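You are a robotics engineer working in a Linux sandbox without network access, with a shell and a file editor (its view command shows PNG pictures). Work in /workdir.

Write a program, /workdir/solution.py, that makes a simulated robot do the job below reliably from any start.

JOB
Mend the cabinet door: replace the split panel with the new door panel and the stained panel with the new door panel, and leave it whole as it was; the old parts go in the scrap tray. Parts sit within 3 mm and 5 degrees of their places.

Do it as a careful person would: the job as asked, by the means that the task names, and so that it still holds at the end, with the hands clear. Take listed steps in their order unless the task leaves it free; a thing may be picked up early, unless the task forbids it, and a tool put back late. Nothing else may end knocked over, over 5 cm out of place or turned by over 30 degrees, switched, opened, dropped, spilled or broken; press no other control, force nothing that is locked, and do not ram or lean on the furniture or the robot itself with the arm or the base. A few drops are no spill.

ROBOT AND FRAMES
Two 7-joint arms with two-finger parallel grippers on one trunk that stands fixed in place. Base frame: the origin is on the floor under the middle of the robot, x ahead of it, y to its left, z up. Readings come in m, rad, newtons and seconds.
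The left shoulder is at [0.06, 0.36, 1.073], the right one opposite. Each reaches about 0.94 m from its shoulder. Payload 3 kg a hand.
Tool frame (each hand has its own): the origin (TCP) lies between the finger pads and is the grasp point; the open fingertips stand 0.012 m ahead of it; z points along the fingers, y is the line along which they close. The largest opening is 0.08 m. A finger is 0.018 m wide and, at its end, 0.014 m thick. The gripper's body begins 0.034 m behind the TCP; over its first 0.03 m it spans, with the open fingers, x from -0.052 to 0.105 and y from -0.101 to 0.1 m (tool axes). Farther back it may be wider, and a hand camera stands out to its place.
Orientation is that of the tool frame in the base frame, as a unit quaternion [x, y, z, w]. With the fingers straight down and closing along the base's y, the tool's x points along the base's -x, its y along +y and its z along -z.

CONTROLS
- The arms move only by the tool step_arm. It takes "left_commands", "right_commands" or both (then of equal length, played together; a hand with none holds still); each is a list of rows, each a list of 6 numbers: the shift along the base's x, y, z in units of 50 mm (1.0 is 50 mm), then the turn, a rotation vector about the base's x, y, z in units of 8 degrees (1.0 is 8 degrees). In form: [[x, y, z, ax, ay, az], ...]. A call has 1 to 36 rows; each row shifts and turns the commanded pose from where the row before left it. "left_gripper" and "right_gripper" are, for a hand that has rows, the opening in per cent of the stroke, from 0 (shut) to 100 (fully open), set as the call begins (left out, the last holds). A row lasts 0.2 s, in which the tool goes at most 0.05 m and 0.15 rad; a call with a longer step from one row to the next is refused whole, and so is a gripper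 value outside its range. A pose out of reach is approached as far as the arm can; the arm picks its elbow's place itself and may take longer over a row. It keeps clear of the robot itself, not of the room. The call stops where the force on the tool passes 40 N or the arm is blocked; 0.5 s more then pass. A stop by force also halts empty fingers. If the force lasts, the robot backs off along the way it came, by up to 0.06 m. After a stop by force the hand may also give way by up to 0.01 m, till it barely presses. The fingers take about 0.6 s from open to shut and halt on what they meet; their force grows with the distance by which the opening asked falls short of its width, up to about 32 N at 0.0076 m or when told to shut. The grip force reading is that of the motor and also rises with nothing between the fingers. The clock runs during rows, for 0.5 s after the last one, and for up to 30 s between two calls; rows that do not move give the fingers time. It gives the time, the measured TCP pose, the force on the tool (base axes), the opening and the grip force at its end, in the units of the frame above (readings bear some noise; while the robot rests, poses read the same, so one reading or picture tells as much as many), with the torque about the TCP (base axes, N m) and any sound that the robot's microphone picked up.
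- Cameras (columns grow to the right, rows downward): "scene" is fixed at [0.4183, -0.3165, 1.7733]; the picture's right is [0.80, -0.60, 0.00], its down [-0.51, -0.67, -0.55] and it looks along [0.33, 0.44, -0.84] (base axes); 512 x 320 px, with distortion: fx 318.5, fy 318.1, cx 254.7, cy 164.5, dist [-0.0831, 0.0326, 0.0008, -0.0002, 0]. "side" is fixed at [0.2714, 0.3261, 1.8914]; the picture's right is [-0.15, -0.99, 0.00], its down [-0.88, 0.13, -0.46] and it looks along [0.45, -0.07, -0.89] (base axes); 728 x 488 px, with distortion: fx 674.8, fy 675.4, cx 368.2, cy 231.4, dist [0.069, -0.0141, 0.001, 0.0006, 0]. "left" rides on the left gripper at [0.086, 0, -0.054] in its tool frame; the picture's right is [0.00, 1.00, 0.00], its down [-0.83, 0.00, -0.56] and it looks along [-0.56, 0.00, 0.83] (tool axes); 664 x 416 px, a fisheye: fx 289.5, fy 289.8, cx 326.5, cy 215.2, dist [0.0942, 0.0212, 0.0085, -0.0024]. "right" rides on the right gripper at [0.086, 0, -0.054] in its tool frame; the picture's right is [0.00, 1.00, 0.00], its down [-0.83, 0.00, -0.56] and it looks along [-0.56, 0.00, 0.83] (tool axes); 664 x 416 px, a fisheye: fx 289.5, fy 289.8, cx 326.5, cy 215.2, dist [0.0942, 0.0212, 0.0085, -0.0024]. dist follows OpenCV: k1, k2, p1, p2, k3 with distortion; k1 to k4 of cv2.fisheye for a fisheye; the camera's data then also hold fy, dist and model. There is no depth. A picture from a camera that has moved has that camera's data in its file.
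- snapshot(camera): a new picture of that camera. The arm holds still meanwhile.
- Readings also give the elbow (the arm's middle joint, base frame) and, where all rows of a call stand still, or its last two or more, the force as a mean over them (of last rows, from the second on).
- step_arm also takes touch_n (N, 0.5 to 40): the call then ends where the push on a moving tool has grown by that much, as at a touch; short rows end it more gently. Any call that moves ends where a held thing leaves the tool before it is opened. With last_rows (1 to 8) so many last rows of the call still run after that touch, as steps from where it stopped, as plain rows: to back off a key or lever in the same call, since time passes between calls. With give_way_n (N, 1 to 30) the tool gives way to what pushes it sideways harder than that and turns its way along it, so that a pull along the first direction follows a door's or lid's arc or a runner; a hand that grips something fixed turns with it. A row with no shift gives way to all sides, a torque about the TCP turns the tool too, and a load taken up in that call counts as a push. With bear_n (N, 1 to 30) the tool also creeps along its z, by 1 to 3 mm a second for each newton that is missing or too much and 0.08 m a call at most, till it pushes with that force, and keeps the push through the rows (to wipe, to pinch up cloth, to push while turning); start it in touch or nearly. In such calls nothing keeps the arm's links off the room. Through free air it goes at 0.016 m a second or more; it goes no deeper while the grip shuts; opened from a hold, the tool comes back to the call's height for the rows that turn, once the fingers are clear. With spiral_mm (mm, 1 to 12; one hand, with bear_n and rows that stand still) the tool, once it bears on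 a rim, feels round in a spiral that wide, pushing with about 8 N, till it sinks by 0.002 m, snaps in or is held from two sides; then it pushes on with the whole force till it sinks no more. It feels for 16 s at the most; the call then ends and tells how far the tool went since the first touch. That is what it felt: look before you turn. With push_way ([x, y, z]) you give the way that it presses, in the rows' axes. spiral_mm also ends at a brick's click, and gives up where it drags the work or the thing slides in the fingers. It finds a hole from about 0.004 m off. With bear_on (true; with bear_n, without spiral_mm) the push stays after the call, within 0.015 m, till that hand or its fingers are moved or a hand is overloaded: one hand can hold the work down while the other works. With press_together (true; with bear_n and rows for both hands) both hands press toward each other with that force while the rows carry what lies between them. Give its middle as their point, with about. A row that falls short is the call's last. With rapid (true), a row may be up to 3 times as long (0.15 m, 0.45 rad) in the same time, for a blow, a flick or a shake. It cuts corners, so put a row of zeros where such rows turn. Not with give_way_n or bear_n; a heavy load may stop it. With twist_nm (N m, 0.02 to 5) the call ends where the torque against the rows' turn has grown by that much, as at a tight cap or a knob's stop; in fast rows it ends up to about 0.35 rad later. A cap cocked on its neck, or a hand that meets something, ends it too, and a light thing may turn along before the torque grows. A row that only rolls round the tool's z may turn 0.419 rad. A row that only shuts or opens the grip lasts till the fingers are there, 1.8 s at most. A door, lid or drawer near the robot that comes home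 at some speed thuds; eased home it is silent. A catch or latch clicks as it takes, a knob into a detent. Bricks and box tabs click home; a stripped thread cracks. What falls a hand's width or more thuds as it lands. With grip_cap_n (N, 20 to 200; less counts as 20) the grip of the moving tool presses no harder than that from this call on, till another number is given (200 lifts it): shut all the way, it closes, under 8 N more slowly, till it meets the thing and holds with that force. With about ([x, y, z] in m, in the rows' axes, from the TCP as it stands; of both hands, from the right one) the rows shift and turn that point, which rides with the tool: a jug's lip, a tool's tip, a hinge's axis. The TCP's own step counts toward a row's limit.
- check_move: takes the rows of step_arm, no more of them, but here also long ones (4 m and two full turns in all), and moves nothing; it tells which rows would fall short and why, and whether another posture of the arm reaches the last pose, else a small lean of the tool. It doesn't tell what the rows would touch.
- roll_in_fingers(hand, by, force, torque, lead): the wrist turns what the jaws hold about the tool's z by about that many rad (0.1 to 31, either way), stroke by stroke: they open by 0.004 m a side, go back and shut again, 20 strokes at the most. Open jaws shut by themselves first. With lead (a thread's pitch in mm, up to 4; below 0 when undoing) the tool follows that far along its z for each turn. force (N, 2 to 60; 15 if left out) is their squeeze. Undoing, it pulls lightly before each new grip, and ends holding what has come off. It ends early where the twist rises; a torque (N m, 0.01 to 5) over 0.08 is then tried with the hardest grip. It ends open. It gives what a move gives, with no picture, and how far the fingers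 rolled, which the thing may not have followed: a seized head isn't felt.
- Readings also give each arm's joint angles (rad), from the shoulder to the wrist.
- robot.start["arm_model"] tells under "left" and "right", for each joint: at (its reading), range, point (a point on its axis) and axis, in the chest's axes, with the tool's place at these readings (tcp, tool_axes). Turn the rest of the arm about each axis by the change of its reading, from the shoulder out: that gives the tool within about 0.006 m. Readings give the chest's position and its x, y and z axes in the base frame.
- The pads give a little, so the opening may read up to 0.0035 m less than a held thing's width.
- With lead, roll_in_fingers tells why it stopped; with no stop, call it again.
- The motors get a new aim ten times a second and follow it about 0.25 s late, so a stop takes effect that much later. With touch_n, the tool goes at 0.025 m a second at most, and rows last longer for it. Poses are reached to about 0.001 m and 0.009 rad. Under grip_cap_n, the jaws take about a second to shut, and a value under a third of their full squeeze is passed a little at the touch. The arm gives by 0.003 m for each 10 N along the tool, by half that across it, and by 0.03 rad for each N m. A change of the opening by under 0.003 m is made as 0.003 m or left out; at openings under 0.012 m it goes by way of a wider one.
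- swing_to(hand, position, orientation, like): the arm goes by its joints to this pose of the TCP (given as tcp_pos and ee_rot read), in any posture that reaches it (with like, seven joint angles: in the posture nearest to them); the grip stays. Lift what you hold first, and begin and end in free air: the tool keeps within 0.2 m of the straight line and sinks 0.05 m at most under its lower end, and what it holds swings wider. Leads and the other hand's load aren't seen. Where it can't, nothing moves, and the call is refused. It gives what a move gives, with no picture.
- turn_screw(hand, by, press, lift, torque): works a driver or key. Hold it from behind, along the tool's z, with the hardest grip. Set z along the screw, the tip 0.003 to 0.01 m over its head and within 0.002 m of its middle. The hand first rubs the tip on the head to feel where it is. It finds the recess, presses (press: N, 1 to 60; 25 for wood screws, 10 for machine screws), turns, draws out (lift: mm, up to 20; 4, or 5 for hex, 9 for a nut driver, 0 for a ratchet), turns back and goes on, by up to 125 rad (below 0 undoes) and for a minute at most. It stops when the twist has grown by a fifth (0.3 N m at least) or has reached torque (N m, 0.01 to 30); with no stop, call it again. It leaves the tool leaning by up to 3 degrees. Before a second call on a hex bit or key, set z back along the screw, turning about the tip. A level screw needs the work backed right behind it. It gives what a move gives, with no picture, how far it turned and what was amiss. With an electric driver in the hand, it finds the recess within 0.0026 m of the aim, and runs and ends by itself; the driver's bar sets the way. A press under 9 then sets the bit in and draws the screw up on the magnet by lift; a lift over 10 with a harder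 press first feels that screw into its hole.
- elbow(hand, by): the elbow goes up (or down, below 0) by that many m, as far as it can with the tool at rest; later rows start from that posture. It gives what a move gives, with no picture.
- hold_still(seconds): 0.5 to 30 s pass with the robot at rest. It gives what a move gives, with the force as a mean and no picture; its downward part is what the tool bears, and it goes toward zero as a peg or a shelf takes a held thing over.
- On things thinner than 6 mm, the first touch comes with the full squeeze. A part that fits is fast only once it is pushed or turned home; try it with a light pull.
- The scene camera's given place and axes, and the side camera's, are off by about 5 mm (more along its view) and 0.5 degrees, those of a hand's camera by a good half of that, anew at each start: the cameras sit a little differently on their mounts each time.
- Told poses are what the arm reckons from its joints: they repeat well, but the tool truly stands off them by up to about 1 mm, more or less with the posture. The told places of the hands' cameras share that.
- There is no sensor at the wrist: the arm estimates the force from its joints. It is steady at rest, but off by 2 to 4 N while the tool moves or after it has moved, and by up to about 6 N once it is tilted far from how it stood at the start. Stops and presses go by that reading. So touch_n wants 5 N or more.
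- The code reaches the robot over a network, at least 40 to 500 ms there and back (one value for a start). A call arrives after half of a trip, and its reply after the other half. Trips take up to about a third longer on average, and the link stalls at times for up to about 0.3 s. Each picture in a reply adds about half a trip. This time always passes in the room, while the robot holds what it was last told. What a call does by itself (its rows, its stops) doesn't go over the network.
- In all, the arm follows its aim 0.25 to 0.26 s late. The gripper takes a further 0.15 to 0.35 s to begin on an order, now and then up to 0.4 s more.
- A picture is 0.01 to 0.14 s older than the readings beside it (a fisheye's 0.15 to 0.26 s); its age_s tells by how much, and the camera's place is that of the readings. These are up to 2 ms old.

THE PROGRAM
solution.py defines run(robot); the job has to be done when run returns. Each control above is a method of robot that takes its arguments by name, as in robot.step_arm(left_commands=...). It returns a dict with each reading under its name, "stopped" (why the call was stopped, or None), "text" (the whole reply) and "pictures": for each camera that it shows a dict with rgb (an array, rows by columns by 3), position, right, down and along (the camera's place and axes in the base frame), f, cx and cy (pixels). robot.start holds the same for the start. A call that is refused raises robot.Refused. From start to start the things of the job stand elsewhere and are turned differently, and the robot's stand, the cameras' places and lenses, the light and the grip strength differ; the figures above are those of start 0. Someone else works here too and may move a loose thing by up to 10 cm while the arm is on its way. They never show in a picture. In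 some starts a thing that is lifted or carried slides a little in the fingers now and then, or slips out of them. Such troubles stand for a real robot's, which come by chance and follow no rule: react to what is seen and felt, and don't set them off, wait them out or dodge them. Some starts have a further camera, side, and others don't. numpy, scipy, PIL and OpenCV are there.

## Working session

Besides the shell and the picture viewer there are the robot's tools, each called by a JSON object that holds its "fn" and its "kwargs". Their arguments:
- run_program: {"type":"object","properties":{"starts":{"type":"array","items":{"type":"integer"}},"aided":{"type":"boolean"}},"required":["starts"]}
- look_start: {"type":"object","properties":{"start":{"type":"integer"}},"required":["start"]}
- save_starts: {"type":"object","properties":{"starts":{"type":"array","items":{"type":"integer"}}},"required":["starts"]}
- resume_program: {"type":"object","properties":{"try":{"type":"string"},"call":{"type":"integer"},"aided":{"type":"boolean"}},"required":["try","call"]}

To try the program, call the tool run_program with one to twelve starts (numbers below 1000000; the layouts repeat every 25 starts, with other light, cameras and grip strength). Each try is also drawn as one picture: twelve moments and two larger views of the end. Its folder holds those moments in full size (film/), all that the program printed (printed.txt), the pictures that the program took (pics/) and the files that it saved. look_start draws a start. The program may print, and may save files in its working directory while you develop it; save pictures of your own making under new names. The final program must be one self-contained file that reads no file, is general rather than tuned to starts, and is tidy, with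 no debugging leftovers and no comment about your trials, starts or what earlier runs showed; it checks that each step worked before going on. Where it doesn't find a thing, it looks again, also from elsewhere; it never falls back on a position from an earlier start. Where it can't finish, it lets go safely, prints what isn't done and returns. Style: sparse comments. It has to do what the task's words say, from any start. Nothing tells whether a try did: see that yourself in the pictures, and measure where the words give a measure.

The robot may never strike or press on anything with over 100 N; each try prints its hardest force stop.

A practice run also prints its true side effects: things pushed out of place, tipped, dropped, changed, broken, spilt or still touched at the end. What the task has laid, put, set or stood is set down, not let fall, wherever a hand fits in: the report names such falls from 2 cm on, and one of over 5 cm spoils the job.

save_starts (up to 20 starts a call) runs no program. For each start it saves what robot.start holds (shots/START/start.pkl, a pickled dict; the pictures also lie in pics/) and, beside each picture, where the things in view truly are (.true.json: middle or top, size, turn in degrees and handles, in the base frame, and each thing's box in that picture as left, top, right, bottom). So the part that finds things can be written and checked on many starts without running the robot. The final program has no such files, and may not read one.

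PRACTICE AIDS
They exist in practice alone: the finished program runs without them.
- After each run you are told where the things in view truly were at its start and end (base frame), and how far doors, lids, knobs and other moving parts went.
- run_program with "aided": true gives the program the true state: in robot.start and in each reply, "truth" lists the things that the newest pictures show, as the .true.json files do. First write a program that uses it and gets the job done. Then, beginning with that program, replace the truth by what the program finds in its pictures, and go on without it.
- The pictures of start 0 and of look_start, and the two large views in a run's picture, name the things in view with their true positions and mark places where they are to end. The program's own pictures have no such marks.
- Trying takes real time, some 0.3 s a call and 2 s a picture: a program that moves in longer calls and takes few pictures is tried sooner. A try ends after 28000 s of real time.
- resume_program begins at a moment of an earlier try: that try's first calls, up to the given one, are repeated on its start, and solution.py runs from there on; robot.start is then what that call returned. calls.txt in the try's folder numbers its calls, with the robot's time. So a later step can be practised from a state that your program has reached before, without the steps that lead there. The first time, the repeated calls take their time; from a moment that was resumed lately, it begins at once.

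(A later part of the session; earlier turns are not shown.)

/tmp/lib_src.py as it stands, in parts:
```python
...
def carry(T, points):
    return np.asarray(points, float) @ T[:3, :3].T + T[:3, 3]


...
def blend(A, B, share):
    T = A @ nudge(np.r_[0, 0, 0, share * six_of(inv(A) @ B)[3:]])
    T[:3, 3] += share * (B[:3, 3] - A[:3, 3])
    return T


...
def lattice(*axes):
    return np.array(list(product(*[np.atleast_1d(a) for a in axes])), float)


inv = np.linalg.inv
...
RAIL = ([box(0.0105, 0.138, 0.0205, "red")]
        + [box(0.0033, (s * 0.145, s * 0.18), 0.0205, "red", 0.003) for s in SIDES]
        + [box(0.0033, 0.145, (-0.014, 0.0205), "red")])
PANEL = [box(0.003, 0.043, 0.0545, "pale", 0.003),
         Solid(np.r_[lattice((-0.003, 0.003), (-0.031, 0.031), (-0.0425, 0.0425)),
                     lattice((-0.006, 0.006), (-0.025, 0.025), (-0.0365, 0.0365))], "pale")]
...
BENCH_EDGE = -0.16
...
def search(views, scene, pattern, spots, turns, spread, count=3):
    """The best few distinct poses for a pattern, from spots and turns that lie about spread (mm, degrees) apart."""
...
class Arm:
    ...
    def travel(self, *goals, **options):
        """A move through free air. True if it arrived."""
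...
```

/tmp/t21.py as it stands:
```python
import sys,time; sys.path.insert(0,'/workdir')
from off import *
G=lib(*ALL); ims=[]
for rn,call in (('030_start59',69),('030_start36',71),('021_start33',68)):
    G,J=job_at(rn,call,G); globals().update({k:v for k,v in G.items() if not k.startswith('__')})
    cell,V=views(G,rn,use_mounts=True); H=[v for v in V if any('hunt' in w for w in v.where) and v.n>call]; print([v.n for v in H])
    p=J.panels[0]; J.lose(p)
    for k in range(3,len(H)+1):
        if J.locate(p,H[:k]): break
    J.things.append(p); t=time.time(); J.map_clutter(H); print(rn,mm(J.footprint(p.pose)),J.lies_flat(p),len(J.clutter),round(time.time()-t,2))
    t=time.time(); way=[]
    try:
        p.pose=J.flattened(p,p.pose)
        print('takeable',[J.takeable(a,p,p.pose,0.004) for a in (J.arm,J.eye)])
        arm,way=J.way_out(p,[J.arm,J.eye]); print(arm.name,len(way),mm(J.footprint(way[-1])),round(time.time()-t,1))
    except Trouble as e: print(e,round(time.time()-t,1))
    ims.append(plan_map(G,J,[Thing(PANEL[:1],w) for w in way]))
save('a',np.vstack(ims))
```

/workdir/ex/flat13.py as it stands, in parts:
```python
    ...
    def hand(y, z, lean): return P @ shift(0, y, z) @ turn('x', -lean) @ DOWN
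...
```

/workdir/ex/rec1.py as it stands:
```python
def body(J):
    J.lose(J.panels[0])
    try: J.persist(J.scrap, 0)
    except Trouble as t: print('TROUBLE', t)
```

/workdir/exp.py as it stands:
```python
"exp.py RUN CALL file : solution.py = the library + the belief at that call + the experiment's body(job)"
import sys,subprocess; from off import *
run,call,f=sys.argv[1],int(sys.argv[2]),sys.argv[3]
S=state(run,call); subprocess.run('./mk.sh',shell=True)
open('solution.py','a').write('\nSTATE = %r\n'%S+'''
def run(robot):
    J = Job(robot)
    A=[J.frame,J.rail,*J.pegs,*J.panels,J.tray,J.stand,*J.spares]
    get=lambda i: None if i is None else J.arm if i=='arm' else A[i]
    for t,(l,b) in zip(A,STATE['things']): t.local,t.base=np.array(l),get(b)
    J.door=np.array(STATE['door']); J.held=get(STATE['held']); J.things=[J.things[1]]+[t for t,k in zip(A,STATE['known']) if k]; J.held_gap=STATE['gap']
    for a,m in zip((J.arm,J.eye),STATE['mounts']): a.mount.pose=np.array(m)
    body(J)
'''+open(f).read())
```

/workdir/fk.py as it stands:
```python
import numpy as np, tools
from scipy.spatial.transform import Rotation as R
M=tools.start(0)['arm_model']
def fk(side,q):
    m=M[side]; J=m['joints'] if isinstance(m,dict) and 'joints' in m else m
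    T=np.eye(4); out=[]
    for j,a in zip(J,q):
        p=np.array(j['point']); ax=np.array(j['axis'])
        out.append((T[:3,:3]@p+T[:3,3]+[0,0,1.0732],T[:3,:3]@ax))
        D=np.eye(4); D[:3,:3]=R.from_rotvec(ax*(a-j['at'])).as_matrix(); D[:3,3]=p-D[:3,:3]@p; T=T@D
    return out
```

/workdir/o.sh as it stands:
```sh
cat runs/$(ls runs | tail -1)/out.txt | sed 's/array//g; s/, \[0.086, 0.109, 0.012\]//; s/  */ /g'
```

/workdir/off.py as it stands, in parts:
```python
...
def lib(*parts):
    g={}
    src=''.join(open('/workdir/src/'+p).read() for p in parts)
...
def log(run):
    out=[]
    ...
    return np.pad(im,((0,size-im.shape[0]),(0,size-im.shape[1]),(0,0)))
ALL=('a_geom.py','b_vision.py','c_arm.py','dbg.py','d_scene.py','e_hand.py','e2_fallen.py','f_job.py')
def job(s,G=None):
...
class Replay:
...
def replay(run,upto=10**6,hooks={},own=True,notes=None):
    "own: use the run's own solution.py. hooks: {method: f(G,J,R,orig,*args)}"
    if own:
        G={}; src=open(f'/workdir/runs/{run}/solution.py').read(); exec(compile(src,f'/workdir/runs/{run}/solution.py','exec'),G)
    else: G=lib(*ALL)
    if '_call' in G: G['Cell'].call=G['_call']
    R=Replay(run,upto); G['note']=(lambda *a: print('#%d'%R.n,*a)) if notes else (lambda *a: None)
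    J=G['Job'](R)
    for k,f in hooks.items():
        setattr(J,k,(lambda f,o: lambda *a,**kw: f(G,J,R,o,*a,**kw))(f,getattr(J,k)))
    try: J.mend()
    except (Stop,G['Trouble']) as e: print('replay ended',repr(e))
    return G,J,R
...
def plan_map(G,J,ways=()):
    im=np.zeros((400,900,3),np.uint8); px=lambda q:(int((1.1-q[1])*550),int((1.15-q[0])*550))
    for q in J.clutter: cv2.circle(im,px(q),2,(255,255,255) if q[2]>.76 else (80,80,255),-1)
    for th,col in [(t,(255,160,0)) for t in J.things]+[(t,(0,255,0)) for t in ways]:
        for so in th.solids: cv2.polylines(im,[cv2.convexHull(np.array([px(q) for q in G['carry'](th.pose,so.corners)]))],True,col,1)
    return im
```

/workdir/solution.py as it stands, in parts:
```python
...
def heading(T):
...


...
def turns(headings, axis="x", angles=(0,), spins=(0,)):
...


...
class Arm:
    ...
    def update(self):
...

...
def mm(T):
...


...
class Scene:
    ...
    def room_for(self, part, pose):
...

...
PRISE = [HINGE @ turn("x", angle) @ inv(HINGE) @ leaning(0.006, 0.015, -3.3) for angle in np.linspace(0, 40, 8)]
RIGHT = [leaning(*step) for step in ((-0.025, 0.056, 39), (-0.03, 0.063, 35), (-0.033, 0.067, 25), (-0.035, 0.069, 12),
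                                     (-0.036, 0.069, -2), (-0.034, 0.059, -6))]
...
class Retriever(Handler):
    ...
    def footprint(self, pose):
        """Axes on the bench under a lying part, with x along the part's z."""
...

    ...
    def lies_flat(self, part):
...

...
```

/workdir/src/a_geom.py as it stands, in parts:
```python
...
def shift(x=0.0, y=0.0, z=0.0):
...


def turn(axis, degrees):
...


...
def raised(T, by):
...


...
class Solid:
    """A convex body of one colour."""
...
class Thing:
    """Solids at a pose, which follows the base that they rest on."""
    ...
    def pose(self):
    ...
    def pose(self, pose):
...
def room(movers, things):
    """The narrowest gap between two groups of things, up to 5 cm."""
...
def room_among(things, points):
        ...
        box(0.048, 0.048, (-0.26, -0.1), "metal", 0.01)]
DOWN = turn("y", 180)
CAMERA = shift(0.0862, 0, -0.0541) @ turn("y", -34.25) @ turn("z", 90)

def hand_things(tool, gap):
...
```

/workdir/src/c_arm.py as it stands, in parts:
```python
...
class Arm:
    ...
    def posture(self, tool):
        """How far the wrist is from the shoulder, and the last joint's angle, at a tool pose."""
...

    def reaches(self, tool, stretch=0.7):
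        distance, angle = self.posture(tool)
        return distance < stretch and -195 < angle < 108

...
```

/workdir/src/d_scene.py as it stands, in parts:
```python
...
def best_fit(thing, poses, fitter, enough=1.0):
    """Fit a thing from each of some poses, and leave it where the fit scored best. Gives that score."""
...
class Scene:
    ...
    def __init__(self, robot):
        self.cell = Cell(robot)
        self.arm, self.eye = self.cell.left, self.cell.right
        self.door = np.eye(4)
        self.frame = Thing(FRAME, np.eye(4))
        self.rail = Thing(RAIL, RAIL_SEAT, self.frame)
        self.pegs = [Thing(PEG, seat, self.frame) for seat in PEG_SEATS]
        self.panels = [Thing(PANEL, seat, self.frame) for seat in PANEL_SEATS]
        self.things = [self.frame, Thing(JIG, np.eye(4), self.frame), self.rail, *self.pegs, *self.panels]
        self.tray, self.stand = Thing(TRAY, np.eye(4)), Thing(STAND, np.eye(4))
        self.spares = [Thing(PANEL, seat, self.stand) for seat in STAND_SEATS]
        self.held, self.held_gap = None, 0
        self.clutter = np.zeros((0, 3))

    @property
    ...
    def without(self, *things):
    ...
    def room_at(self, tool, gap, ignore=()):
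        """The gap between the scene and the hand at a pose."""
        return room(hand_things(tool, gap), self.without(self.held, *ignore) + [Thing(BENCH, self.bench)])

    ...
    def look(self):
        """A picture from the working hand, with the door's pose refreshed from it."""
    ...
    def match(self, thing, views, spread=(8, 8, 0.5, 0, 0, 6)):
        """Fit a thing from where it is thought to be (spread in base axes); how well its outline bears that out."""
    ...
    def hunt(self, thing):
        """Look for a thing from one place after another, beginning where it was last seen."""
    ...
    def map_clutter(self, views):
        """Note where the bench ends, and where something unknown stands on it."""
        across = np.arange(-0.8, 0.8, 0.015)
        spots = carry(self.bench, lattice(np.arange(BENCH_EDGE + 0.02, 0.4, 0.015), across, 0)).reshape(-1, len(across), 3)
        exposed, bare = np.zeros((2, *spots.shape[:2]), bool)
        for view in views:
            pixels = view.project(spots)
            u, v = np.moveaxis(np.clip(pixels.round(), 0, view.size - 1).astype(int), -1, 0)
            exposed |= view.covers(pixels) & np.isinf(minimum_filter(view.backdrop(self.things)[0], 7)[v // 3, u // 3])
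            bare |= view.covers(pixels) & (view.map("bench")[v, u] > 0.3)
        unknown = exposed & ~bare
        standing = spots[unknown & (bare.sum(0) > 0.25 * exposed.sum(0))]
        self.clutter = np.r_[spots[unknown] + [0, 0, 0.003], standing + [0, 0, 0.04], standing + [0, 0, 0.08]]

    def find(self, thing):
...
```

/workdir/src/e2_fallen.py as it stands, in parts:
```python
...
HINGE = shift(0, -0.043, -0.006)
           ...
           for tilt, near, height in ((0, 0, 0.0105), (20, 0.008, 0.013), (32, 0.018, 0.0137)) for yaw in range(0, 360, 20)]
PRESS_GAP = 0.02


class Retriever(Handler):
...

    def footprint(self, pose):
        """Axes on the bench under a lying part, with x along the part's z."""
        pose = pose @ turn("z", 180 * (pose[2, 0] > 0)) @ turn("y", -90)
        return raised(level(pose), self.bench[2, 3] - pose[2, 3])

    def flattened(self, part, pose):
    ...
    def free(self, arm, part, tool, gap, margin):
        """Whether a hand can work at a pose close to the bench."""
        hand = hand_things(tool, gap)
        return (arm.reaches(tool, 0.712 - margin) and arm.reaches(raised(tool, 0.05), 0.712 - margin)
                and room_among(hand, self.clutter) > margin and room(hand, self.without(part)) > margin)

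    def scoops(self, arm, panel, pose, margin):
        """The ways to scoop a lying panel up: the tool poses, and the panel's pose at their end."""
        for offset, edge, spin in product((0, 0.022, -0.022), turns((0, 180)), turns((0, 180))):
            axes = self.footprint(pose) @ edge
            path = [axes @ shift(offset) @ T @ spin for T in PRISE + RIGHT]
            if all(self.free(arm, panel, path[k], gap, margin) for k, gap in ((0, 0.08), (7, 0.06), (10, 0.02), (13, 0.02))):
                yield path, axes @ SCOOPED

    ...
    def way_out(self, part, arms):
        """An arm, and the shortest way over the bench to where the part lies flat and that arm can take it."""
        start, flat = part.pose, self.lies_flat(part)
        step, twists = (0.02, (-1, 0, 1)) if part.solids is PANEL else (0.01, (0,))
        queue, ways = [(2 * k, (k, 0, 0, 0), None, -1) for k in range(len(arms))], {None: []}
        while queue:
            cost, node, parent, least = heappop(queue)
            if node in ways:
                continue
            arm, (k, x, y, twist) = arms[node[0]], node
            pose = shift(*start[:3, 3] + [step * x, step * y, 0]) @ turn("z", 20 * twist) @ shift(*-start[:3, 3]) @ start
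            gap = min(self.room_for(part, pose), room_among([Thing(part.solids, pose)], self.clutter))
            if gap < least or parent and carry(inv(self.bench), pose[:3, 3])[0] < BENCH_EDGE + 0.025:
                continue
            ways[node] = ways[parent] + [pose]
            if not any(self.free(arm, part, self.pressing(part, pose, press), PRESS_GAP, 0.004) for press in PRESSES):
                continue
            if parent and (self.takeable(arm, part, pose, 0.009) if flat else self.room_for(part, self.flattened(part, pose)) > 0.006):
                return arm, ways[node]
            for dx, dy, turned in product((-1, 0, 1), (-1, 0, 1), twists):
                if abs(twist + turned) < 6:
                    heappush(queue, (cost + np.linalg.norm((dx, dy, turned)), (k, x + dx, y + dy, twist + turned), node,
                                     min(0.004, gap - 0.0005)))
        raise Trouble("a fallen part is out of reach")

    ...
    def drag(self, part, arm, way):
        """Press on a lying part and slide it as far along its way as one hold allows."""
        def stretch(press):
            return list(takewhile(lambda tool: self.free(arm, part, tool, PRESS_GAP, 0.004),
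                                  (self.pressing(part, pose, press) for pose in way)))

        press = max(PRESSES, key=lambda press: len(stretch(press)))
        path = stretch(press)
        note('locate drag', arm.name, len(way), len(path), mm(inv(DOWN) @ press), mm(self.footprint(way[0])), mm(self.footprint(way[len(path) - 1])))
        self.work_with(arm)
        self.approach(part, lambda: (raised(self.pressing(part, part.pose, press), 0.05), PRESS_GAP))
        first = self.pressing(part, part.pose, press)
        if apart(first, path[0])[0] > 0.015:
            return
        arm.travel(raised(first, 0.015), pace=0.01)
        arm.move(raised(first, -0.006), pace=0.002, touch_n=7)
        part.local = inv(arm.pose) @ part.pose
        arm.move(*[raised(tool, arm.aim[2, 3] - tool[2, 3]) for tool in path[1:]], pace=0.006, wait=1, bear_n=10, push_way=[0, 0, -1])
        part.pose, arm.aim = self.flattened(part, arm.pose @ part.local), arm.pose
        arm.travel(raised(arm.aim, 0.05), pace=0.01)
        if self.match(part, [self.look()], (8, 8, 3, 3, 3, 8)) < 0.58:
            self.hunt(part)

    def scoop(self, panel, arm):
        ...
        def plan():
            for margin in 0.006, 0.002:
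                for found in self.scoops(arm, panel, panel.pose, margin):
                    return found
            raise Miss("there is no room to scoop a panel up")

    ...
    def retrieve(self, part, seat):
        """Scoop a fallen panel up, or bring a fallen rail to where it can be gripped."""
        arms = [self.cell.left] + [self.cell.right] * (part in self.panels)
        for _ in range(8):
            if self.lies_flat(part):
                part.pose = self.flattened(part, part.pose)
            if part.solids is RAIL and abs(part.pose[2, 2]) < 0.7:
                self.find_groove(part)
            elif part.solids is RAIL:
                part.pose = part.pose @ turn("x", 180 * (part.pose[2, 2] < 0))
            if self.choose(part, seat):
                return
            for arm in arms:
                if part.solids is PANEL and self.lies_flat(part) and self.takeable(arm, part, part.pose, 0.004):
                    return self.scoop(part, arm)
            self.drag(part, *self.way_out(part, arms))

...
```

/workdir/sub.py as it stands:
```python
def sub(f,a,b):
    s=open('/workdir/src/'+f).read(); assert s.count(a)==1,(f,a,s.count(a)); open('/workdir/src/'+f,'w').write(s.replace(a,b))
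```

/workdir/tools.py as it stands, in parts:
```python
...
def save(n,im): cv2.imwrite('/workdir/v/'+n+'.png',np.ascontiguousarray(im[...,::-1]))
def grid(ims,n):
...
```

```bash
cd /workdir && sed -i "s/m=M\[side\]; J=.*/m=M[side]; J=[dict(point=p,axis=a,at=t) for p,a,t in zip(m['point'],m['axis'],m['at'])]/" fk.py && python3 - <<'E'
import sys; sys.path.insert(0,'/workdir')
from off import *; from fk import fk
np.set_printoptions(precision=3,suppress=True,linewidth=200)
L=log('037_start59'); import re
for i,e in enumerate(L[:130]):
    m=re.search(r'the left (\w+) leant on something, up to (\d+)',e.get('text',''))
    if m and e['control']=='step_arm' and 'blocked' in e['text']:
        F=fk('left',e['left_joint angles']); print(i+1,m.groups(),e['left_tcp_pos'],'W',F[5][0],'ax6',F[5][1],'fore',F[4][1],'q',e['left_joint angles'][3:6])
E
python3 - <<'E'
import cv2,sys; sys.path.insert(0,'/workdir')
from tools import *; import glob
fs=sorted(glob.glob('runs/037_start59/film/*.png')); print(fs)
save('a',grid([cv2.resize(cv2.imread(f)[...,::-1],(640,400)) for f in fs[2:8]],3))
E
```

```text
11 ('wrist', '10') [0.8383, 0.151, 0.7803] W [0.712 0.237 0.945] ax6 [0.631 0.771 0.087] fore [-0.7    0.518  0.492] q [1.171, -1.108, 0.716]
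12 ('forearm', '43') [0.8431, 0.1508, 0.7825] W [0.714 0.236 0.945] ax6 [0.628 0.773 0.094] fore [-0.705  0.513  0.489] q [1.155, -1.108, 0.703]
13 ('forearm', '29') [0.8449, 0.1525, 0.7818] W [0.714 0.232 0.946] ax6 [0.637 0.758 0.141] fore [-0.705  0.5    0.503] q [1.148, -1.114, 0.702]
19 ('wrist', '45') [0.8437, 0.1517, 0.7815] W [0.714 0.236 0.945] ax6 [0.618 0.781 0.091] fore [-0.707  0.501  0.499] q [1.148, -1.073, 0.698]
20 ('forearm', '35') [0.8432, 0.1532, 0.7783] W [0.712 0.224 0.947] ax6 [0.653 0.73  0.201] fore [-0.698  0.477  0.535] q [1.157, -1.096, 0.689]
26 ('wrist', '45') [0.8429, 0.1508, 0.7818] W [0.713 0.235 0.945] ax6 [0.612 0.786 0.087] fore [-0.704  0.492  0.513] q [1.157, -1.035, 0.677]
27 ('forearm', '42') [0.8419, 0.1689, 0.7758] W [0.71  0.229 0.947] ax6 [0.651 0.716 0.251] fore [-0.696  0.433  0.573] q [1.176, -1.054, 0.679]
42 ('wrist', '46') [0.8436, 0.1505, 0.7937] W [0.713 0.233 0.957] ax6 [0.604 0.792 0.084] fore [-0.705  0.483  0.52 ] q [1.176, -0.979, 0.67]
43 ('forearm', '46') [0.8426, 0.1635, 0.7731] W [0.712 0.209 0.95 ] ax6 [0.646 0.703 0.298] fore [-0.706  0.402  0.583] q [1.134, -0.986, 0.716]
56 ('wrist', '45') [0.8442, 0.1504, 0.7825] W [0.711 0.232 0.945] ax6 [0.581 0.81  0.072] fore [-0.699  0.452  0.555] q [1.166, -0.894, 0.621]
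57 ('forearm', '28') [0.8449, 0.1519, 0.779] W [0.71  0.219 0.947] ax6 [0.611 0.768 0.19 ] fore [-0.699  0.412  0.585] q [1.157, -0.899, 0.623]
64 ('wrist', '45') [0.8437, 0.1499, 0.7824] W [0.71  0.23  0.945] ax6 [0.579 0.812 0.074] fore [-0.696  0.444  0.564] q [1.173, -0.871, 0.611]
65 ('wrist', '41') [0.843, 0.1579, 0.7799] W [0.707 0.226 0.944] ax6 [0.608 0.772 0.182] fore [-0.689  0.401  0.603] q [1.194, -0.881, 0.586]
72 ('wrist', '45') [0.8431, 0.1504, 0.7822] W [0.71  0.231 0.944] ax6 [0.572 0.818 0.068] fore [-0.694  0.438  0.572] q [1.178, -0.846, 0.602]
73 ('wrist', '45') [0.8384, 0.1633, 0.7873] W [0.702 0.225 0.956] ax6 [0.613 0.762 0.208] fore [-0.685  0.381  0.62 ] q [1.241, -0.85, 0.581]
86 ('wrist', '46') [0.8423, 0.1508, 0.7811] W [0.708 0.23  0.944] ax6 [0.55  0.833 0.058] fore [-0.691  0.415  0.592] q [1.19, -0.77, 0.579]
87 ('wrist', '34') [0.8435, 0.1509, 0.7799] W [0.707 0.222 0.945] ax6 [0.567 0.815 0.118] fore [-0.692  0.394  0.605] q [1.182, -0.77, 0.576]
93 ('wrist', '46') [0.8429, 0.1499, 0.782] W [0.707 0.228 0.944] ax6 [0.55  0.833 0.06 ] fore [-0.69   0.413  0.594] q [1.189, -0.763, 0.572]
94 ('forearm', '34') [0.8436, 0.1523, 0.779] W [0.706 0.216 0.945] ax6 [0.579 0.795 0.18 ] fore [-0.694  0.365  0.621] q [1.182, -0.759, 0.567]
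101 ('wrist', '46') [0.8433, 0.1501, 0.7817] W [0.708 0.228 0.945] ax6 [0.542 0.839 0.056] fore [-0.693  0.409  0.594] q [1.183, -0.745, 0.572]
102 ('wrist', '39') [0.8424, 0.1612, 0.7781] W [0.704 0.222 0.944] ax6 [0.575 0.798 0.182] fore [-0.688  0.35   0.636] q [1.21, -0.745, 0.55]
109 ('wrist', '46') [0.8407, 0.1504, 0.793] W [0.706 0.227 0.956] ax6 [0.545 0.836 0.057] fore [-0.691  0.41   0.596] q [1.22, -0.731, 0.571]
110 ('forearm', '45') [0.8329, 0.1864, 0.7795] W [0.699 0.222 0.957] ax6 [0.581 0.763 0.284] fore [-0.694  0.281  0.663] q [1.26, -0.709, 0.602]
122 ('wrist', '46') [0.844, 0.1495, 0.7816] W [0.704 0.221 0.943] ax6 [0.478 0.878 0.027] fore [-0.688  0.355  0.633] q [1.201, -0.553, 0.52]
123 ('forearm', '50') [0.8463, 0.1529, 0.7797] W [0.704 0.21  0.943] ax6 [0.502 0.854 0.138] fore [-0.697  0.305  0.649] q [1.189, -0.539, 0.518]
130 ('wrist', '46') [0.8419, 0.1494, 0.7802] W [0.705 0.221 0.944] ax6 [0.477 0.879 0.021] fore [-0.689  0.359  0.63 ] q [1.199, -0.552, 0.531]
['runs/037_start59/film/00_0s.png', 'runs/037_start59/film/01_43s.png', 'runs/037_start59/film/02_80s.png', 'runs/037_start59/film/03_121s.png', 'runs/037_start59/film/04_186s.png', 'runs/037_start59/film/05_286s.png', 'runs/037_start59/film/06_463s.png', 'runs/037_start59/film/07_650s.png', 'runs/037_start59/film/08_853s.png', 'runs/037_start59/film/09_1008s.png', 'runs/037_start59/film/10_1179s.png', 'runs/037_start59/film/11_1344s.png']
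```

View /workdir/v/a.png

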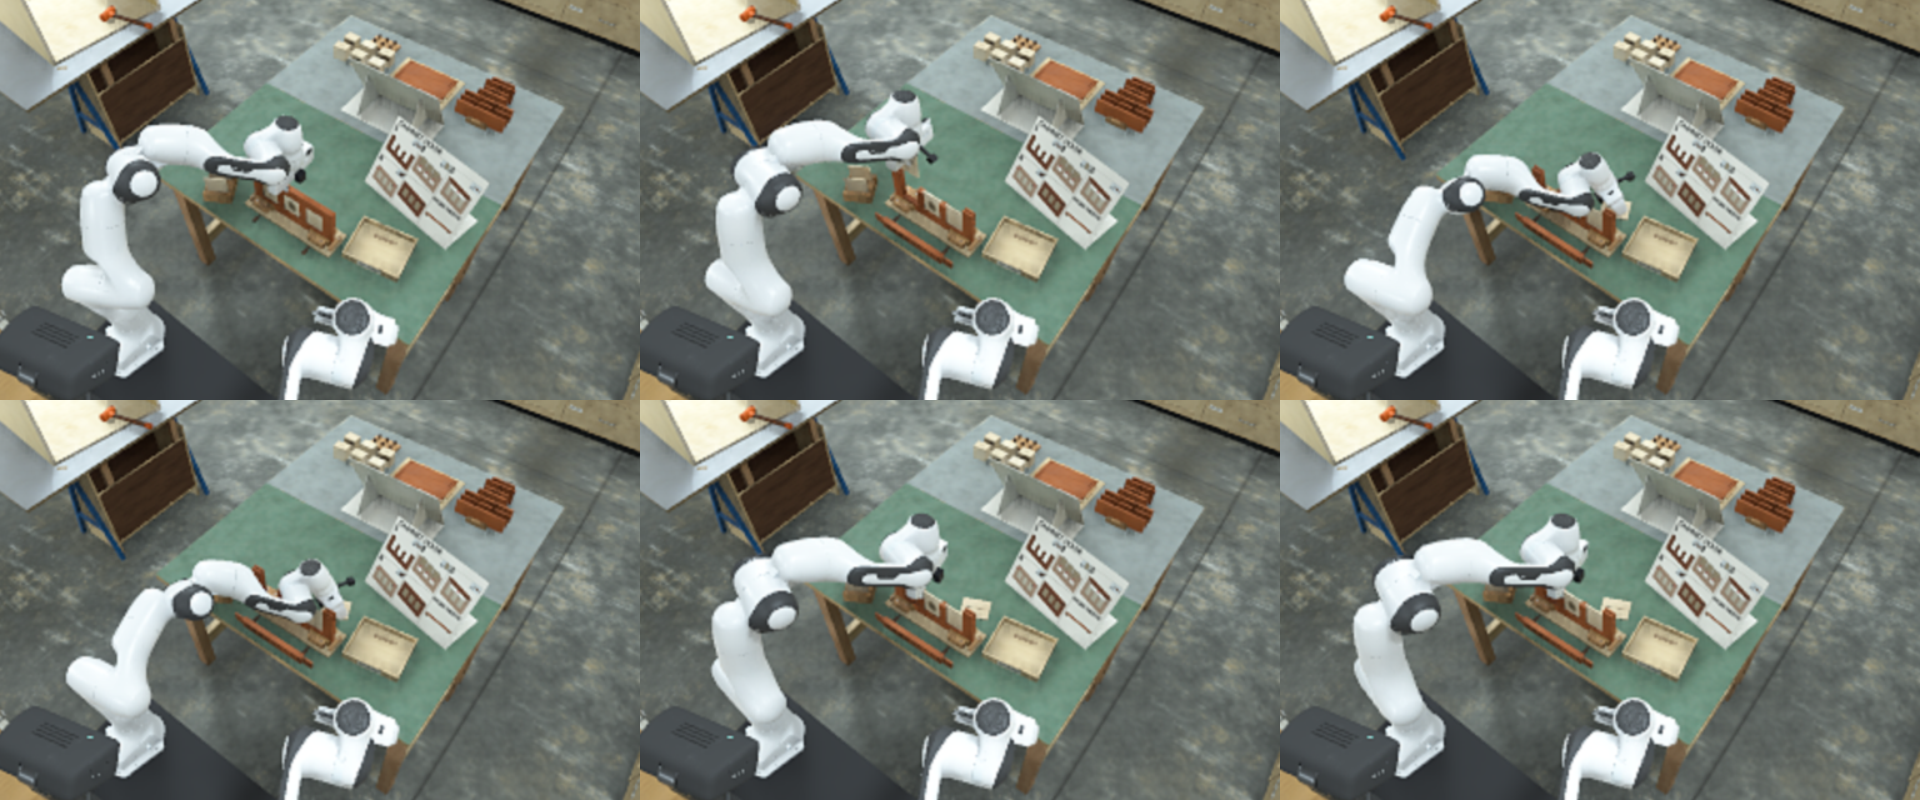

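```bash
cd /workdir
for r in 030_start59:69 030_start36:71 021_start33:68; do python3 - $r <<'E'
import sys; sys.path.insert(0,'/workdir')
from off import *
from scipy.spatial.transform import Rotation as R
rn,c=sys.argv[1].split(':'); c=int(c); L=log(rn); print(rn)
for i in range(c-9,c):
    e=L[i]
    if e['control']=='step_arm' and 'left_commands' in e['args']:
        Rm=R.from_quat(e['left_ee_rot']).as_matrix()
        print(i+1,e['where'][1:4],len(e['args']['left_commands']),e['clock'],e['left_tcp_pos'],'z',Rm[:,2].round(2),'x',Rm[:,0].round(2),e['left_finger_gap'],[l[:90] for l in e['text'].split('\n') if l.startswith(('stopped','heard'))])
E
done
```

```text
030_start59
61 ['grip:601', 'grasp:991', 'pick:1003'] 4 114.8 [0.711, 0.3216, 0.8686] z [ 0. -0. -1.] x [ 0. -1.  0.] 0.012 []
62 ['shove:1009', 'pick:1004', 'scrap:1201'] 28 121.0 [0.7112, 0.3215, 1.0336] z [ 0.  0. -1.] x [-0. -1. -0.] 0.012 []
63 ['travel:586', 'go:734', 'bring:1015'] 2 122.0 [0.7105, 0.321, 1.0336] z [ 0.  0. -1.] x [-0. -1. -0.] 0.012 []
68 ['travel:586', 'go:734', 'approach:867'] 36 134.4 [0.7892, 0.0073, 1.0488] z [ 0.43  0.12 -0.9 ] x [-0.51  0.85 -0.13] 0.0 ['heard: thud', 'stopped in row 25 (left hand): the held thing left the tool; the commanded pose is now the']
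69 ['go:736', 'approach:867', 'scrap:1204'] 3 135.5 [0.7895, 0.007, 1.0782] z [ 0.43  0.12 -0.9 ] x [-0.51  0.85 -0.13] 0.0 []
030_start36
63 ['travel:586', 'go:734', 'bring:1015'] 2 122.3 [0.7107, 0.371, 1.0324] z [-0.  0. -1.] x [-0.01 -1.   -0.  ] 0.0119 []
69 ['travel:586', 'go:734', 'approach:867'] 20 135.4 [0.7295, 0.1339, 1.0628] z [ 0.3  -0.06 -0.95] x [-0.84  0.45 -0.29] 0.0119 []
70 ['travel:586', 'go:734', 'approach:867'] 20 138.3 [0.7424, -0.0326, 1.0625] z [ 0.46 -0.19 -0.87] x [ 0.35  0.93 -0.02] 0.0 ['heard: thud', 'stopped in row 13 (left hand): the held thing left the tool; the commanded pose is now the']
71 ['go:736', 'approach:867', 'scrap:1204'] 3 139.4 [0.7423, -0.0322, 1.0925] z [ 0.46 -0.19 -0.87] x [ 0.35  0.94 -0.02] 0.0 []
021_start33
60 ['grip:601', 'grasp:991', 'pick:1003'] 4 122.6 [0.7091, 0.3237, 0.8688] z [ 0. -0. -1.] x [-0. -1. -0.] 0.012 []
61 ['shove:1009', 'pick:1004', 'scrap:1199'] 28 128.9 [0.7094, 0.3237, 1.0334] z [ 0.  0. -1.] x [ 0. -1.  0.] 0.012 []
62 ['travel:586', 'go:734', 'bring:1015'] 2 130.0 [0.7098, 0.3225, 1.0335] z [ 0.  0. -1.] x [ 0. -1.  0.] 0.012 []
67 ['travel:586', 'go:734', 'approach:867'] 34 144.5 [0.7455, -0.0867, 1.0129] z [ 0.49  0.12 -0.86] x [-0.22  0.97  0.01] 0.0 ['heard: thud, thud', 'stopped in row 30 (left hand): the held thing left the tool; the commanded pose is now the']
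68 ['go:736', 'approach:867', 'scrap:1202'] 3 145.9 [0.7455, -0.0862, 1.0424] z [ 0.49  0.12 -0.86] x [-0.22  0.97  0.01] 0.0 []
```

```bash
cd /workdir
python3 - <<'E'
from sub import sub
sub('a_geom.py','''DOWN = turn("y", 180)
''','''# The wrist's axes: x towards the shoulder, z away from the hand.
WRIST = [Solid([(x, y, z) for x, z in ((-0.045, -0.049), (0.11, -0.049), (0.2, 0), (0.2, 0.09), (-0.045, 0.06))
                for y in (-0.06, 0.13)], "metal", 0.02)]
DOWN = turn("y", 180)
''')
sub('c_arm.py','''    def reaches(self''','''    def body(self, tool, gap):
        """The hand and the wrist at a tool pose."""
        wrist = tool @ shift(z=-0.207) @ turn("z", self.side * self.posture(tool)[1]) @ turn("x", 180)
        return hand_things(tool, gap) + [Thing(WRIST, wrist)]

    def reaches(self''')
sub('d_scene.py','return room(hand_things(tool, gap), self.without(self.held','return room(self.arm.body(tool, gap), self.without(self.held')
sub('e2_fallen.py','''        hand = hand_things(tool, gap)
        return (arm.reaches(tool, 0.712 - margin) and arm.reaches(raised(tool, 0.05), 0.712 - margin)
                and room_among(hand, self.clutter) > margin and room(hand, self.without(part)) > margin)
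''','''        if not (arm.reaches(tool, 0.712 - margin) and arm.reaches(raised(tool, 0.05), 0.712 - margin)):
            return False
        body = arm.body(tool, gap)
        return room(body, self.without(part)) > margin and room_among(body, self.clutter) > margin
''')
E
python3 /tmp/t16b.py | tail -25 | cut -c1-120;  python3 /tmp/t21.py | grep -v '^\[\|^replay\|^locate'; python3 exp.py 030_start36 71 ex/rec1.py
```

```text
0 d27 y-20 t0 F | tray[18  0  0] low 43 | d27 y20 t0  0.625 | d27 y0 t0  | tray[ 26 -47   0] low 39 | d27 y0 t0  0.659 0
1 tray[18 47  0] low 43 | d27 y20 t0  0.637 | tray[ 26 -24   0] low 39 | d27 y0 t0  0.674 0.7s
2 tray[18  0  0] low 43 | d27 y20 t0  0.587 | tray[ 26 -47   0] low 39 | d27 y0 t0  0.627 0.7s
3 tray[18 47  0] low 43 | d27 y20 t0  0.578 | tray[ 26 -24   0] low 39 | d27 y0 t0  0.638 0.7s
4 tray[18  0  0] low 43 | d27 y20 t0  0.526 | tray[26 24  0] low 39 | d27 y0 t0  0.554 0.6s
5 tray[18  0  0] low 43 | d27 y20 t0  0.527 | tray[26 47  0] low 39 | d27 y0 t0  0.583 0.5s
6 tray[18 47  0] low 43 | d27 y20 t0  0.534 | tray[ 26 -24   0] low 39 | d27 y0 t0  0.596 0.7s
7 tray[18 47  0] low 43 | d27 y20 t0  0.554 | tray[ 26 -24   0] low 39 | d27 y0 t0  0.612 0.7s
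8 tray[18  0  0] low 43 | d27 y20 t0  0.683 | tray[26 47  0] low 39 | d23 y-20 t-12  0.688 0.7s
9 tray[18 24  0] low 43 | d27 y20 t0  0.501 | tray[26 47  0] low 39 | d27 y0 t0  0.563 0.4s
10 tray[18 47  0] low 43 | d27 y20 t0  0.591 | tray[ 26 -24   0] low 39 | d27 y0 t0  0.628 0.7s
11 tray[18 47  0] low 43 | d27 y20 t0  0.607 | tray[ 26 -24   0] low 39 | d27 y0 t0  0.642 0.7s
12 tray[18 47  0] low 43 | d27 y20 t0  0.618 | tray[ 26 -24   0] low 39 | d27 y0 t0  0.650 0.7s
13 tray[18 47  0] low 43 | d27 y20 t0  0.553 | tray[ 26 -24   0] low 39 | d27 y0 t0  0.604 0.7s
14 tray[18 47  0] low 43 | d27 y20 t0  0.610 | tray[ 26 -24   0] low 39 | d27 y0 t0  0.635 0.7s
15 tray[18 47  0] low 43 | d27 y20 t0  0.585 | tray[ 18 -24   0] low 39 | d27 y0 t0  0.642 0.6s
16 tray[18 47  0] low 43 | d27 y20 t0  0.515 | tray[26  0  0] low 39 | d27 y0 t0  0.562 0.6s
17 tray[18  0  0] low 43 | d27 y20 t0  0.598 | tray[ 26 -47   0] low 39 | d27 y0 t0  0.614 0.6s
18 tray[18 47  0] low 43 | d27 y20 t0  0.653 | tray[ 26 -24   0] low 39 | d27 y-12 t0  0.706 0.7s
19 tray[18 47  0] low 43 | d27 y20 t0  0.617 | tray[ 26 -24   0] low 39 | d27 y0 t0  0.646 0.7s
20 tray[18 47  0] low 43 | d27 y20 t0  0.626 | tray[ 26 -24   0] low 39 | d27 y0 t0  0.689 0.7s
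21 tray[18  0  0] low 43 | d27 y20 t0  0.519 | tray[26 47  0] low 39 | d27 y0 t0  0.568 0.7s
22 tray[18 47  0] low 43 | d27 y20 t0  0.681 | tray[18 24  0] low 39 | d23 y-20 t-12  0.688 0.5s
23 tray[18  0  0] low 43 | d27 y20 t0  0.590 | tray[ 26 -47   0] low 39 | d27 y0 t0  0.649 0.6s
24 tray[18 47  0] low 43 | d27 y20 t0  0.673 | tray[ 26 -24   0] low 39 | d23 y-12 t-12  0.687 0.8s
030_start59 [846.1 147.  739.5   0.    0.  -65.8] True 1265 0.1
takeable [False, False]
a fallen part is out of reach 0.0
030_start36 [ 809.3 -189.2  739.7   -0.    -0.  -104. ] True 1773 0.13
takeable [False, False]
right 5 [ 829.3 -189.2  739.7    0.     0.   -24. ] 1.7
021_start33 [896.7 106.7 739.3   0.    0.    3.4] True 1436 0.1
takeable [False, False]
a fallen part is out of reach 0.0
replay ended Stop(71)
```

{"fn": "resume_program", "kwargs": {"try": "030_start36", "call": 71, "aided": true}}

```text
start 36: the program ran to its end; ended at 208 s after 29 calls; force stops 0; side effects: none; picture: runs/038_start36/film.png
truly, at the start (base frame, m): door rail middle [0.71, 0.29, 0.911], turned -90.0 degrees; door panel middle [0.697, 0.601, 0.802], turned -108.0 degrees; door panel middle [0.754, 0.582, 0.802], turned -108.0 degrees; door panel middle [0.71, 0.189, 0.841], turned -90.0 degrees; walnut peg middle [0.7, 0.449, 0.911], turned -90.0 degrees; walnut peg middle [0.7, 0.131, 0.911], turned -90.0 degrees; split panel middle [0.71, 0.391, 0.841], turned -90.0 degrees; stained panel middle [0.71, 0.29, 0.841], turned -90.0 degrees; scrap tray inside top [0.699, -0.091, 0.746], turned -113.0 degrees; panelled door frame middle [0.71, 0.29, 0.842], turned -90.0 degrees; panel stand middle [0.726, 0.592, 0.764], turned -108.0 degrees
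truly, at the end (base frame, m): door rail middle [0.587, 0.289, 0.761], turned -90.0 degrees; door panel middle [0.697, 0.601, 0.802], turned -108.0 degrees; door panel middle [0.754, 0.582, 0.802], turned -108.0 degrees; door panel middle [0.71, 0.189, 0.841], turned -90.0 degrees; walnut peg middle [0.631, 0.413, 0.747], turned -90.0 degrees; walnut peg middle [0.631, 0.167, 0.747], turned -90.0 degrees; split panel middle [0.811, -0.244, 0.746], turned -10.0 degrees; stained panel middle [0.71, 0.29, 0.841], turned -90.0 degrees; scrap tray inside top [0.699, -0.091, 0.746], turned -113.0 degrees; scrap tray middle [0.699, -0.091, 0.757], turned -113.0 degrees; leaflet middle [0.983, -0.067, 0.873], turned -82.0 degrees
TROUBLE a fallen part is out of reach
```

```bash
cd /workdir && cat > lg.sh <<'E'
#!/bin/bash
# lg.sh RUN [from [to]] : log without plain travels
awk -v a=${2:-0} -v b=${3:-99999} '/^#/{n=substr($1,2)+0} n>=a&&n<=b' runs/$1/log.txt | sed 's/ hardest press of base, trunk or arm so far: [0-9]* N//; s/stopped in row [0-9]* ([a-z]* hand): the force on the tool changed.*/TOUCH/; s/; the commanded.*//; s/:[0-9]*//g; s/<persist//' | awk '!/^#/ || !/travel<go|travel<inspect/ || /stopped|leant|heard/' | sed 's/  */ /g' | cut -c1-170
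E
chmod +x lg.sh; ./lg.sh $(ls runs | tail -1) | head -70
```

```text
locate pale 3 0.96 [ 809.5 -189.4 745.1 81.7 61.8 -77.9]
locate drag right 5 4 [ -0. 0. -10.5 -0. 0. -80. ] [ 809.5 -189.4 739.7 -0. -0. -104.5] [ 829.5 -209.4 739.7 0. 0. -44.5]
match pale 0.7 2.8 1.2
#10 167s travel<drag<retrieve r [0.8068, -0.1873, 0.7768] F [-0.5, -0.5, 3.2] g 0.0203
#11 170s drag<retrieve<pick r [0.8088, -0.187, 0.7641] F [-0.4, 0.5, 2.6] g 0.0203 TOUCH
#12 173s drag<retrieve<pick r [0.8308, -0.208, 0.764] F [-0.6, 1.3, 10.2] g 0.0203
#13 175s travel<drag<retrieve r [0.8296, -0.2091, 0.8083] F [0.5, 0.2, -0.1] g 0.0203
#14 176s travel<drag<retrieve r [0.8305, -0.2078, 0.814] F [0.7, -0.9, 0.6] g 0.0203
locate pale 3 0.9 [ 828.7 -209. 747.6 58.9 79.5 -60.6]
locate drag right 3 3 [ -0. 0. -10.5 0. 0. 120. ] [ 828.7 -209. 739.7 0. 0. 103.5] [ 808.7 -249. 739.7 0. 0. 83.5]
match pale 0.68 2.0 1.1
#24 200s travel<drag<retrieve r [0.831, -0.2085, 0.7761] F [-0.5, 1.5, 3.4] g 0.0197
#25 203s drag<retrieve<pick r [0.8314, -0.2087, 0.7643] F [0.2, 0.2, 1.8] g 0.0197 TOUCH
#26 206s drag<retrieve<pick r [0.8094, -0.2472, 0.7639] F [-0.1, 3.7, 9.6] g 0.0197
#27 207s travel<drag<retrieve r [0.8078, -0.2498, 0.809] F [-0.9, 0.2, 0.7] g 0.0197
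#28 208s travel<drag<retrieve r [0.8096, -0.2466, 0.8141] F [-1.2, -1.3, -0.3] g 0.0197
```

```bash
cd /workdir && cat >> off.py <<'E'
def replay_exp(run,upto=10**6,own=True,notes=True):
    "replay an exp.py run; returns (G, J)"
    src=open(f'/workdir/runs/{run}/solution.py').read(); G={}
    if own: exec(compile(src,f'/workdir/runs/{run}/solution.py','exec'),G)
    else: G=lib(*ALL); exec(src[src.index('\nSTATE = '):],G)
    G['Cell'].call=G['_call']; R=Replay(run,upto); R.start={**R.start,**R.L[0]}
    G['note']=(lambda *a: print('#%d'%R.n,*a)) if notes else (lambda *a: None)
    got=[]; body=G['body']; G['body']=lambda J:(got.append(J),body(J))
    try: G['run'](R)
    except (Stop,G['Trouble']) as e: print('replay ended',repr(e))
    return G,got[0]
E
cat > /tmp/t22.py <<'E'
import sys,time; sys.path.insert(0,'/workdir')
from off import *
G,J=replay_exp('038_start36',notes=False); globals().update({k:v for k,v in G.items() if not k.startswith('__')})
p=J.panels[0]; print(mm(J.footprint(p.pose)),J.lies_flat(p), J.room_for(p,p.pose), room_among([p],J.clutter))
arm=J.cell.right
for offset, edge, spin in product((0, 0.022, -0.022), turns((0, 180)), turns((0, 180))):
    axes = J.footprint(p.pose) @ edge
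    path = [axes @ shift(offset) @ T @ spin for T in PRISE + RIGHT]
    print(offset,round(heading(axes)),round(heading(spin)),[(round(arm.posture(path[k])[0],3),round(arm.posture(path[k])[1]),round(room(arm.body(path[k],g),J.without(p))*1e3),round(room_among(arm.body(path[k],g),J.clutter)*1e3)) for k,g in ((0, 0.08), (7, 0.06), (10, 0.02), (13, 0.02))])
save('a',plan_map(G,J))
E
python3 /tmp/t22.py 2>&1 | sed 's/np.float64//g'
```

```text
TROUBLE a fallen part is out of reach
[ 812.1 -243.8  739.7   -0.    -0.  -100. ] True 0.016526027060754095 0.010870018485979856
0 -100 0 [((0.698), 108, 13, -4), ((0.58), 122, -12, 49), ((0.578), 116, 15, 50), ((0.664), 109, 16, 25)]
0 -100 180 [((0.698), -72, 13, -4), ((0.58), -58, -12, 48), ((0.578), -64, 15, 50), ((0.664), -71, 16, 25)]
0 80 0 [((0.666), -71, 1, 9), ((0.829), -72, 44, -19), ((0.797), -73, 50, -15), ((0.69), -71, 43, 20)]
0 80 180 [((0.666), 109, 1, 9), ((0.829), 108, 44, -19), ((0.797), 107, 50, -15), ((0.69), 109, 43, 20)]
0.022 -100 0 [((0.692), 107, 17, 6), ((0.573), 120, 3, 38), ((0.571), 114, 18, 47), ((0.658), 107, 19, 30)]
0.022 -100 180 [((0.692), -73, 17, 6), ((0.573), -60, 3, 38), ((0.571), -66, 18, 48), ((0.658), -73, 19, 30)]
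0.022 80 0 [((0.674), -69, -2, 3), ((0.835), -71, 41, -25), ((0.803), -71, 50, -19), ((0.697), -70, 43, 19)]
0.022 80 180 [((0.674), 111, -2, 3), ((0.835), 109, 41, -25), ((0.803), 109, 50, -19), ((0.697), 110, 43, 19)]
-0.022 -100 0 [((0.706), 110, 10, -12), ((0.588), 125, -19, 50), ((0.586), 118, 15, 50), ((0.672), 111, 15, 22)]
-0.022 -100 180 [((0.706), -70, 10, -12), ((0.588), -55, -19, 50), ((0.586), -62, 15, 50), ((0.672), -69, 15, 22)]
-0.022 80 0 [((0.66), -72, 8, 18), ((0.823), -74, 50, -17), ((0.791), -74, 50, -16), ((0.683), -73, 43, 20)]
-0.022 80 180 [((0.66), 108, 8, 18), ((0.823), 106, 50, -17), ((0.791), 106, 50, -16), ((0.683), 107, 43, 20)]
```

View /workdir/v/a.png

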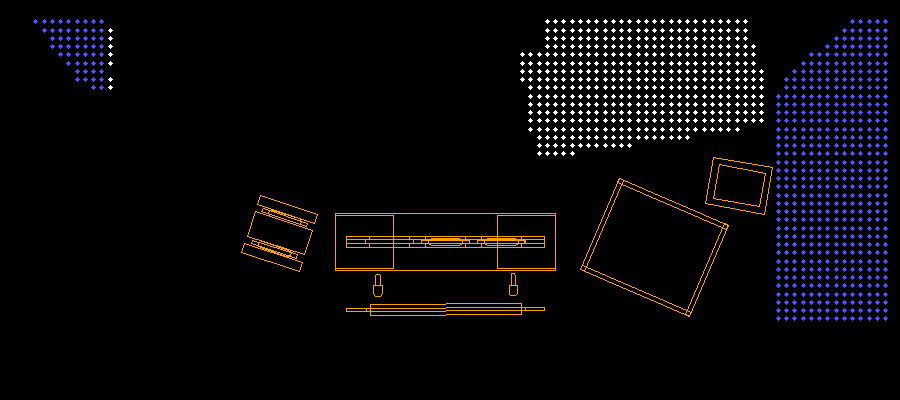

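```bash
cd /workdir && python3 - <<'E'
from sub import sub
f='d_scene.py'
sub(f,'''        unknown = exposed & ~bare
        standing = spots[unknown & (bare.sum(0) > 0.25 * exposed.sum(0))]
        self.clutter = np.r_[spots[unknown] + [0, 0, 0.003], standing + [0, 0, 0.04], standing + [0, 0, 0.08]]
''','''        beyond = bare.sum(0) < 0.25 * exposed.sum(0)
        self.brink = np.r_[spots[:, beyond].reshape(-1, 3), carry(self.bench, lattice(BENCH_EDGE, across, 0))]
        self.clutter = np.concatenate([spots[exposed & ~bare & ~beyond] + [0, 0, z] for z in (0.006, 0.04, 0.08)])
''')
sub(f,'''        self.clutter = np.zeros((0, 3))
''','''        self.clutter = self.brink = np.zeros((0, 3))
''')
f='e2_fallen.py'
sub(f,'''PRESS_GAP = 0.02
''','')
sub(f,'''    def footprint(self, pose):''','''    def stance(self, part):
        """The opening of the fingers as they press on a part."""
        return 0.04 if part.solids is PANEL else 0.012

    def inland(self, pose):
        """How far a pose lies from the bench's edges."""
        return np.linalg.norm((self.brink - pose[:3, 3])[:, :2], axis=1).min(initial=1)

    def footprint(self, pose):''')
s=open('src/'+f).read().replace('PRESS_GAP','self.stance(part)'); open('src/'+f,'w').write(s)
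sub(f,'''            if all(self.free(arm, panel, path[k], gap, margin) for k, gap in ((0, 0.08), (7, 0.06), (10, 0.02), (13, 0.02))):''',
'''            if self.inland(axes @ HINGE) > 0.035 and all(self.free(arm, panel, path[k], gap, margin)
                                                         for k, gap in ((7, 0.06), (0, 0.08), (10, 0.02), (13, 0.02))):''')
sub(f,'step, twists = (0.02, (-1, 0, 1))','step, twists = (0.015, (-1, 0, 1))')
sub(f,'turn("z", 20 * twist)','turn("z", 15 * twist)')
sub(f,'abs(twist + turned) < 6','abs(twist + turned) < 7')
sub(f,'''parent and carry(inv(self.bench), pose[:3, 3])[0] < BENCH_EDGE + 0.025:''','''self.inland(pose) < min(self.inland(start), 0.025 + 0.02 * len(twists[1:])):''')
sub(f,'0.025 + 0.02 * len(twists[1:])','0.025 if part.solids is RAIL else 0.045')
sub(f,'pose, 0.009) if flat','pose, 0.007) if flat')
sub(f,'for margin in 0.006, 0.002:','for margin in 0.006, 0.003, 0.001:')
sub(f,'part.pose, 0.004):\n                    return self.scoop','part.pose, 0.003):\n                    return self.scoop')
sub(f,'''        part.local = inv(arm.pose) @ part.pose
''','''        before, under = self.flattened(part, part.pose), inv(arm.pose)
''')
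sub(f,'''        part.pose, arm.aim = self.flattened(part, arm.pose @ part.local), arm.pose
        arm.travel(raised(arm.aim, 0.05), pace=0.01)
        if self.match(part, [self.look()], (8, 8, 3, 3, 3, 8)) < 0.58:
            self.hunt(part)
''','''        after, arm.aim = self.flattened(part, arm.pose @ under @ before), arm.pose
        arm.travel(raised(arm.aim, 0.05), pace=0.01)
        view = self.look()
        guesses = [after @ turn("x", (heading(self.footprint(after)) - heading(self.footprint(before))) * k) for k in (0, 0.3, 0.6)]
        if best_fit(part, guesses, lambda: self.match(part, [view], (8, 8, 2, 3, 3, 8)), 0.75) < 0.58:
            self.hunt(part)
''')
sub(f,'''        guesses = [after @ turn("x", (heading(self.footprint(after)) - heading(self.footprint(before))) * k) for k in (0, 0.3, 0.6)]
''','''        guesses = [shift(*after[:3, 3] - T[:3, 3]) @ T for T in (blend(after, before, lag) for lag in (0, 0.3, 0.6))]
''')
E
sed -i 's/    for q in J.clutter: cv2.circle(im,px(q),2,(255,255,255) if q\[2\]>.76 else (80,80,255),-1)/    for q in np.r_[J.clutter,J.brink]: cv2.circle(im,px(q),2,(255,255,255) if q[2]>.76 else (80,80,255),-1)/' off.py;  python3 /tmp/t21.py | grep -v '^\[\|^replay\|^locate'; python3 exp.py 030_start36 71 ex/rec1.py
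```

```text
030_start59 [846.1 147.  739.5   0.    0.  -65.8] True 939 0.11
takeable [False, False]
a fallen part is out of reach 0.1
030_start36 [ 809.3 -189.2  739.7   -0.    -0.  -104. ] True 1293 0.15
takeable [False, False]
right 5 [ 794.3 -249.2  739.7   -0.    -0.  -104. ] 2.5
021_start33 [896.7 106.7 739.3   0.    0.    3.4] True 810 0.11
takeable [False, False]
a fallen part is out of reach 0.0
replay ended Stop(71)
```

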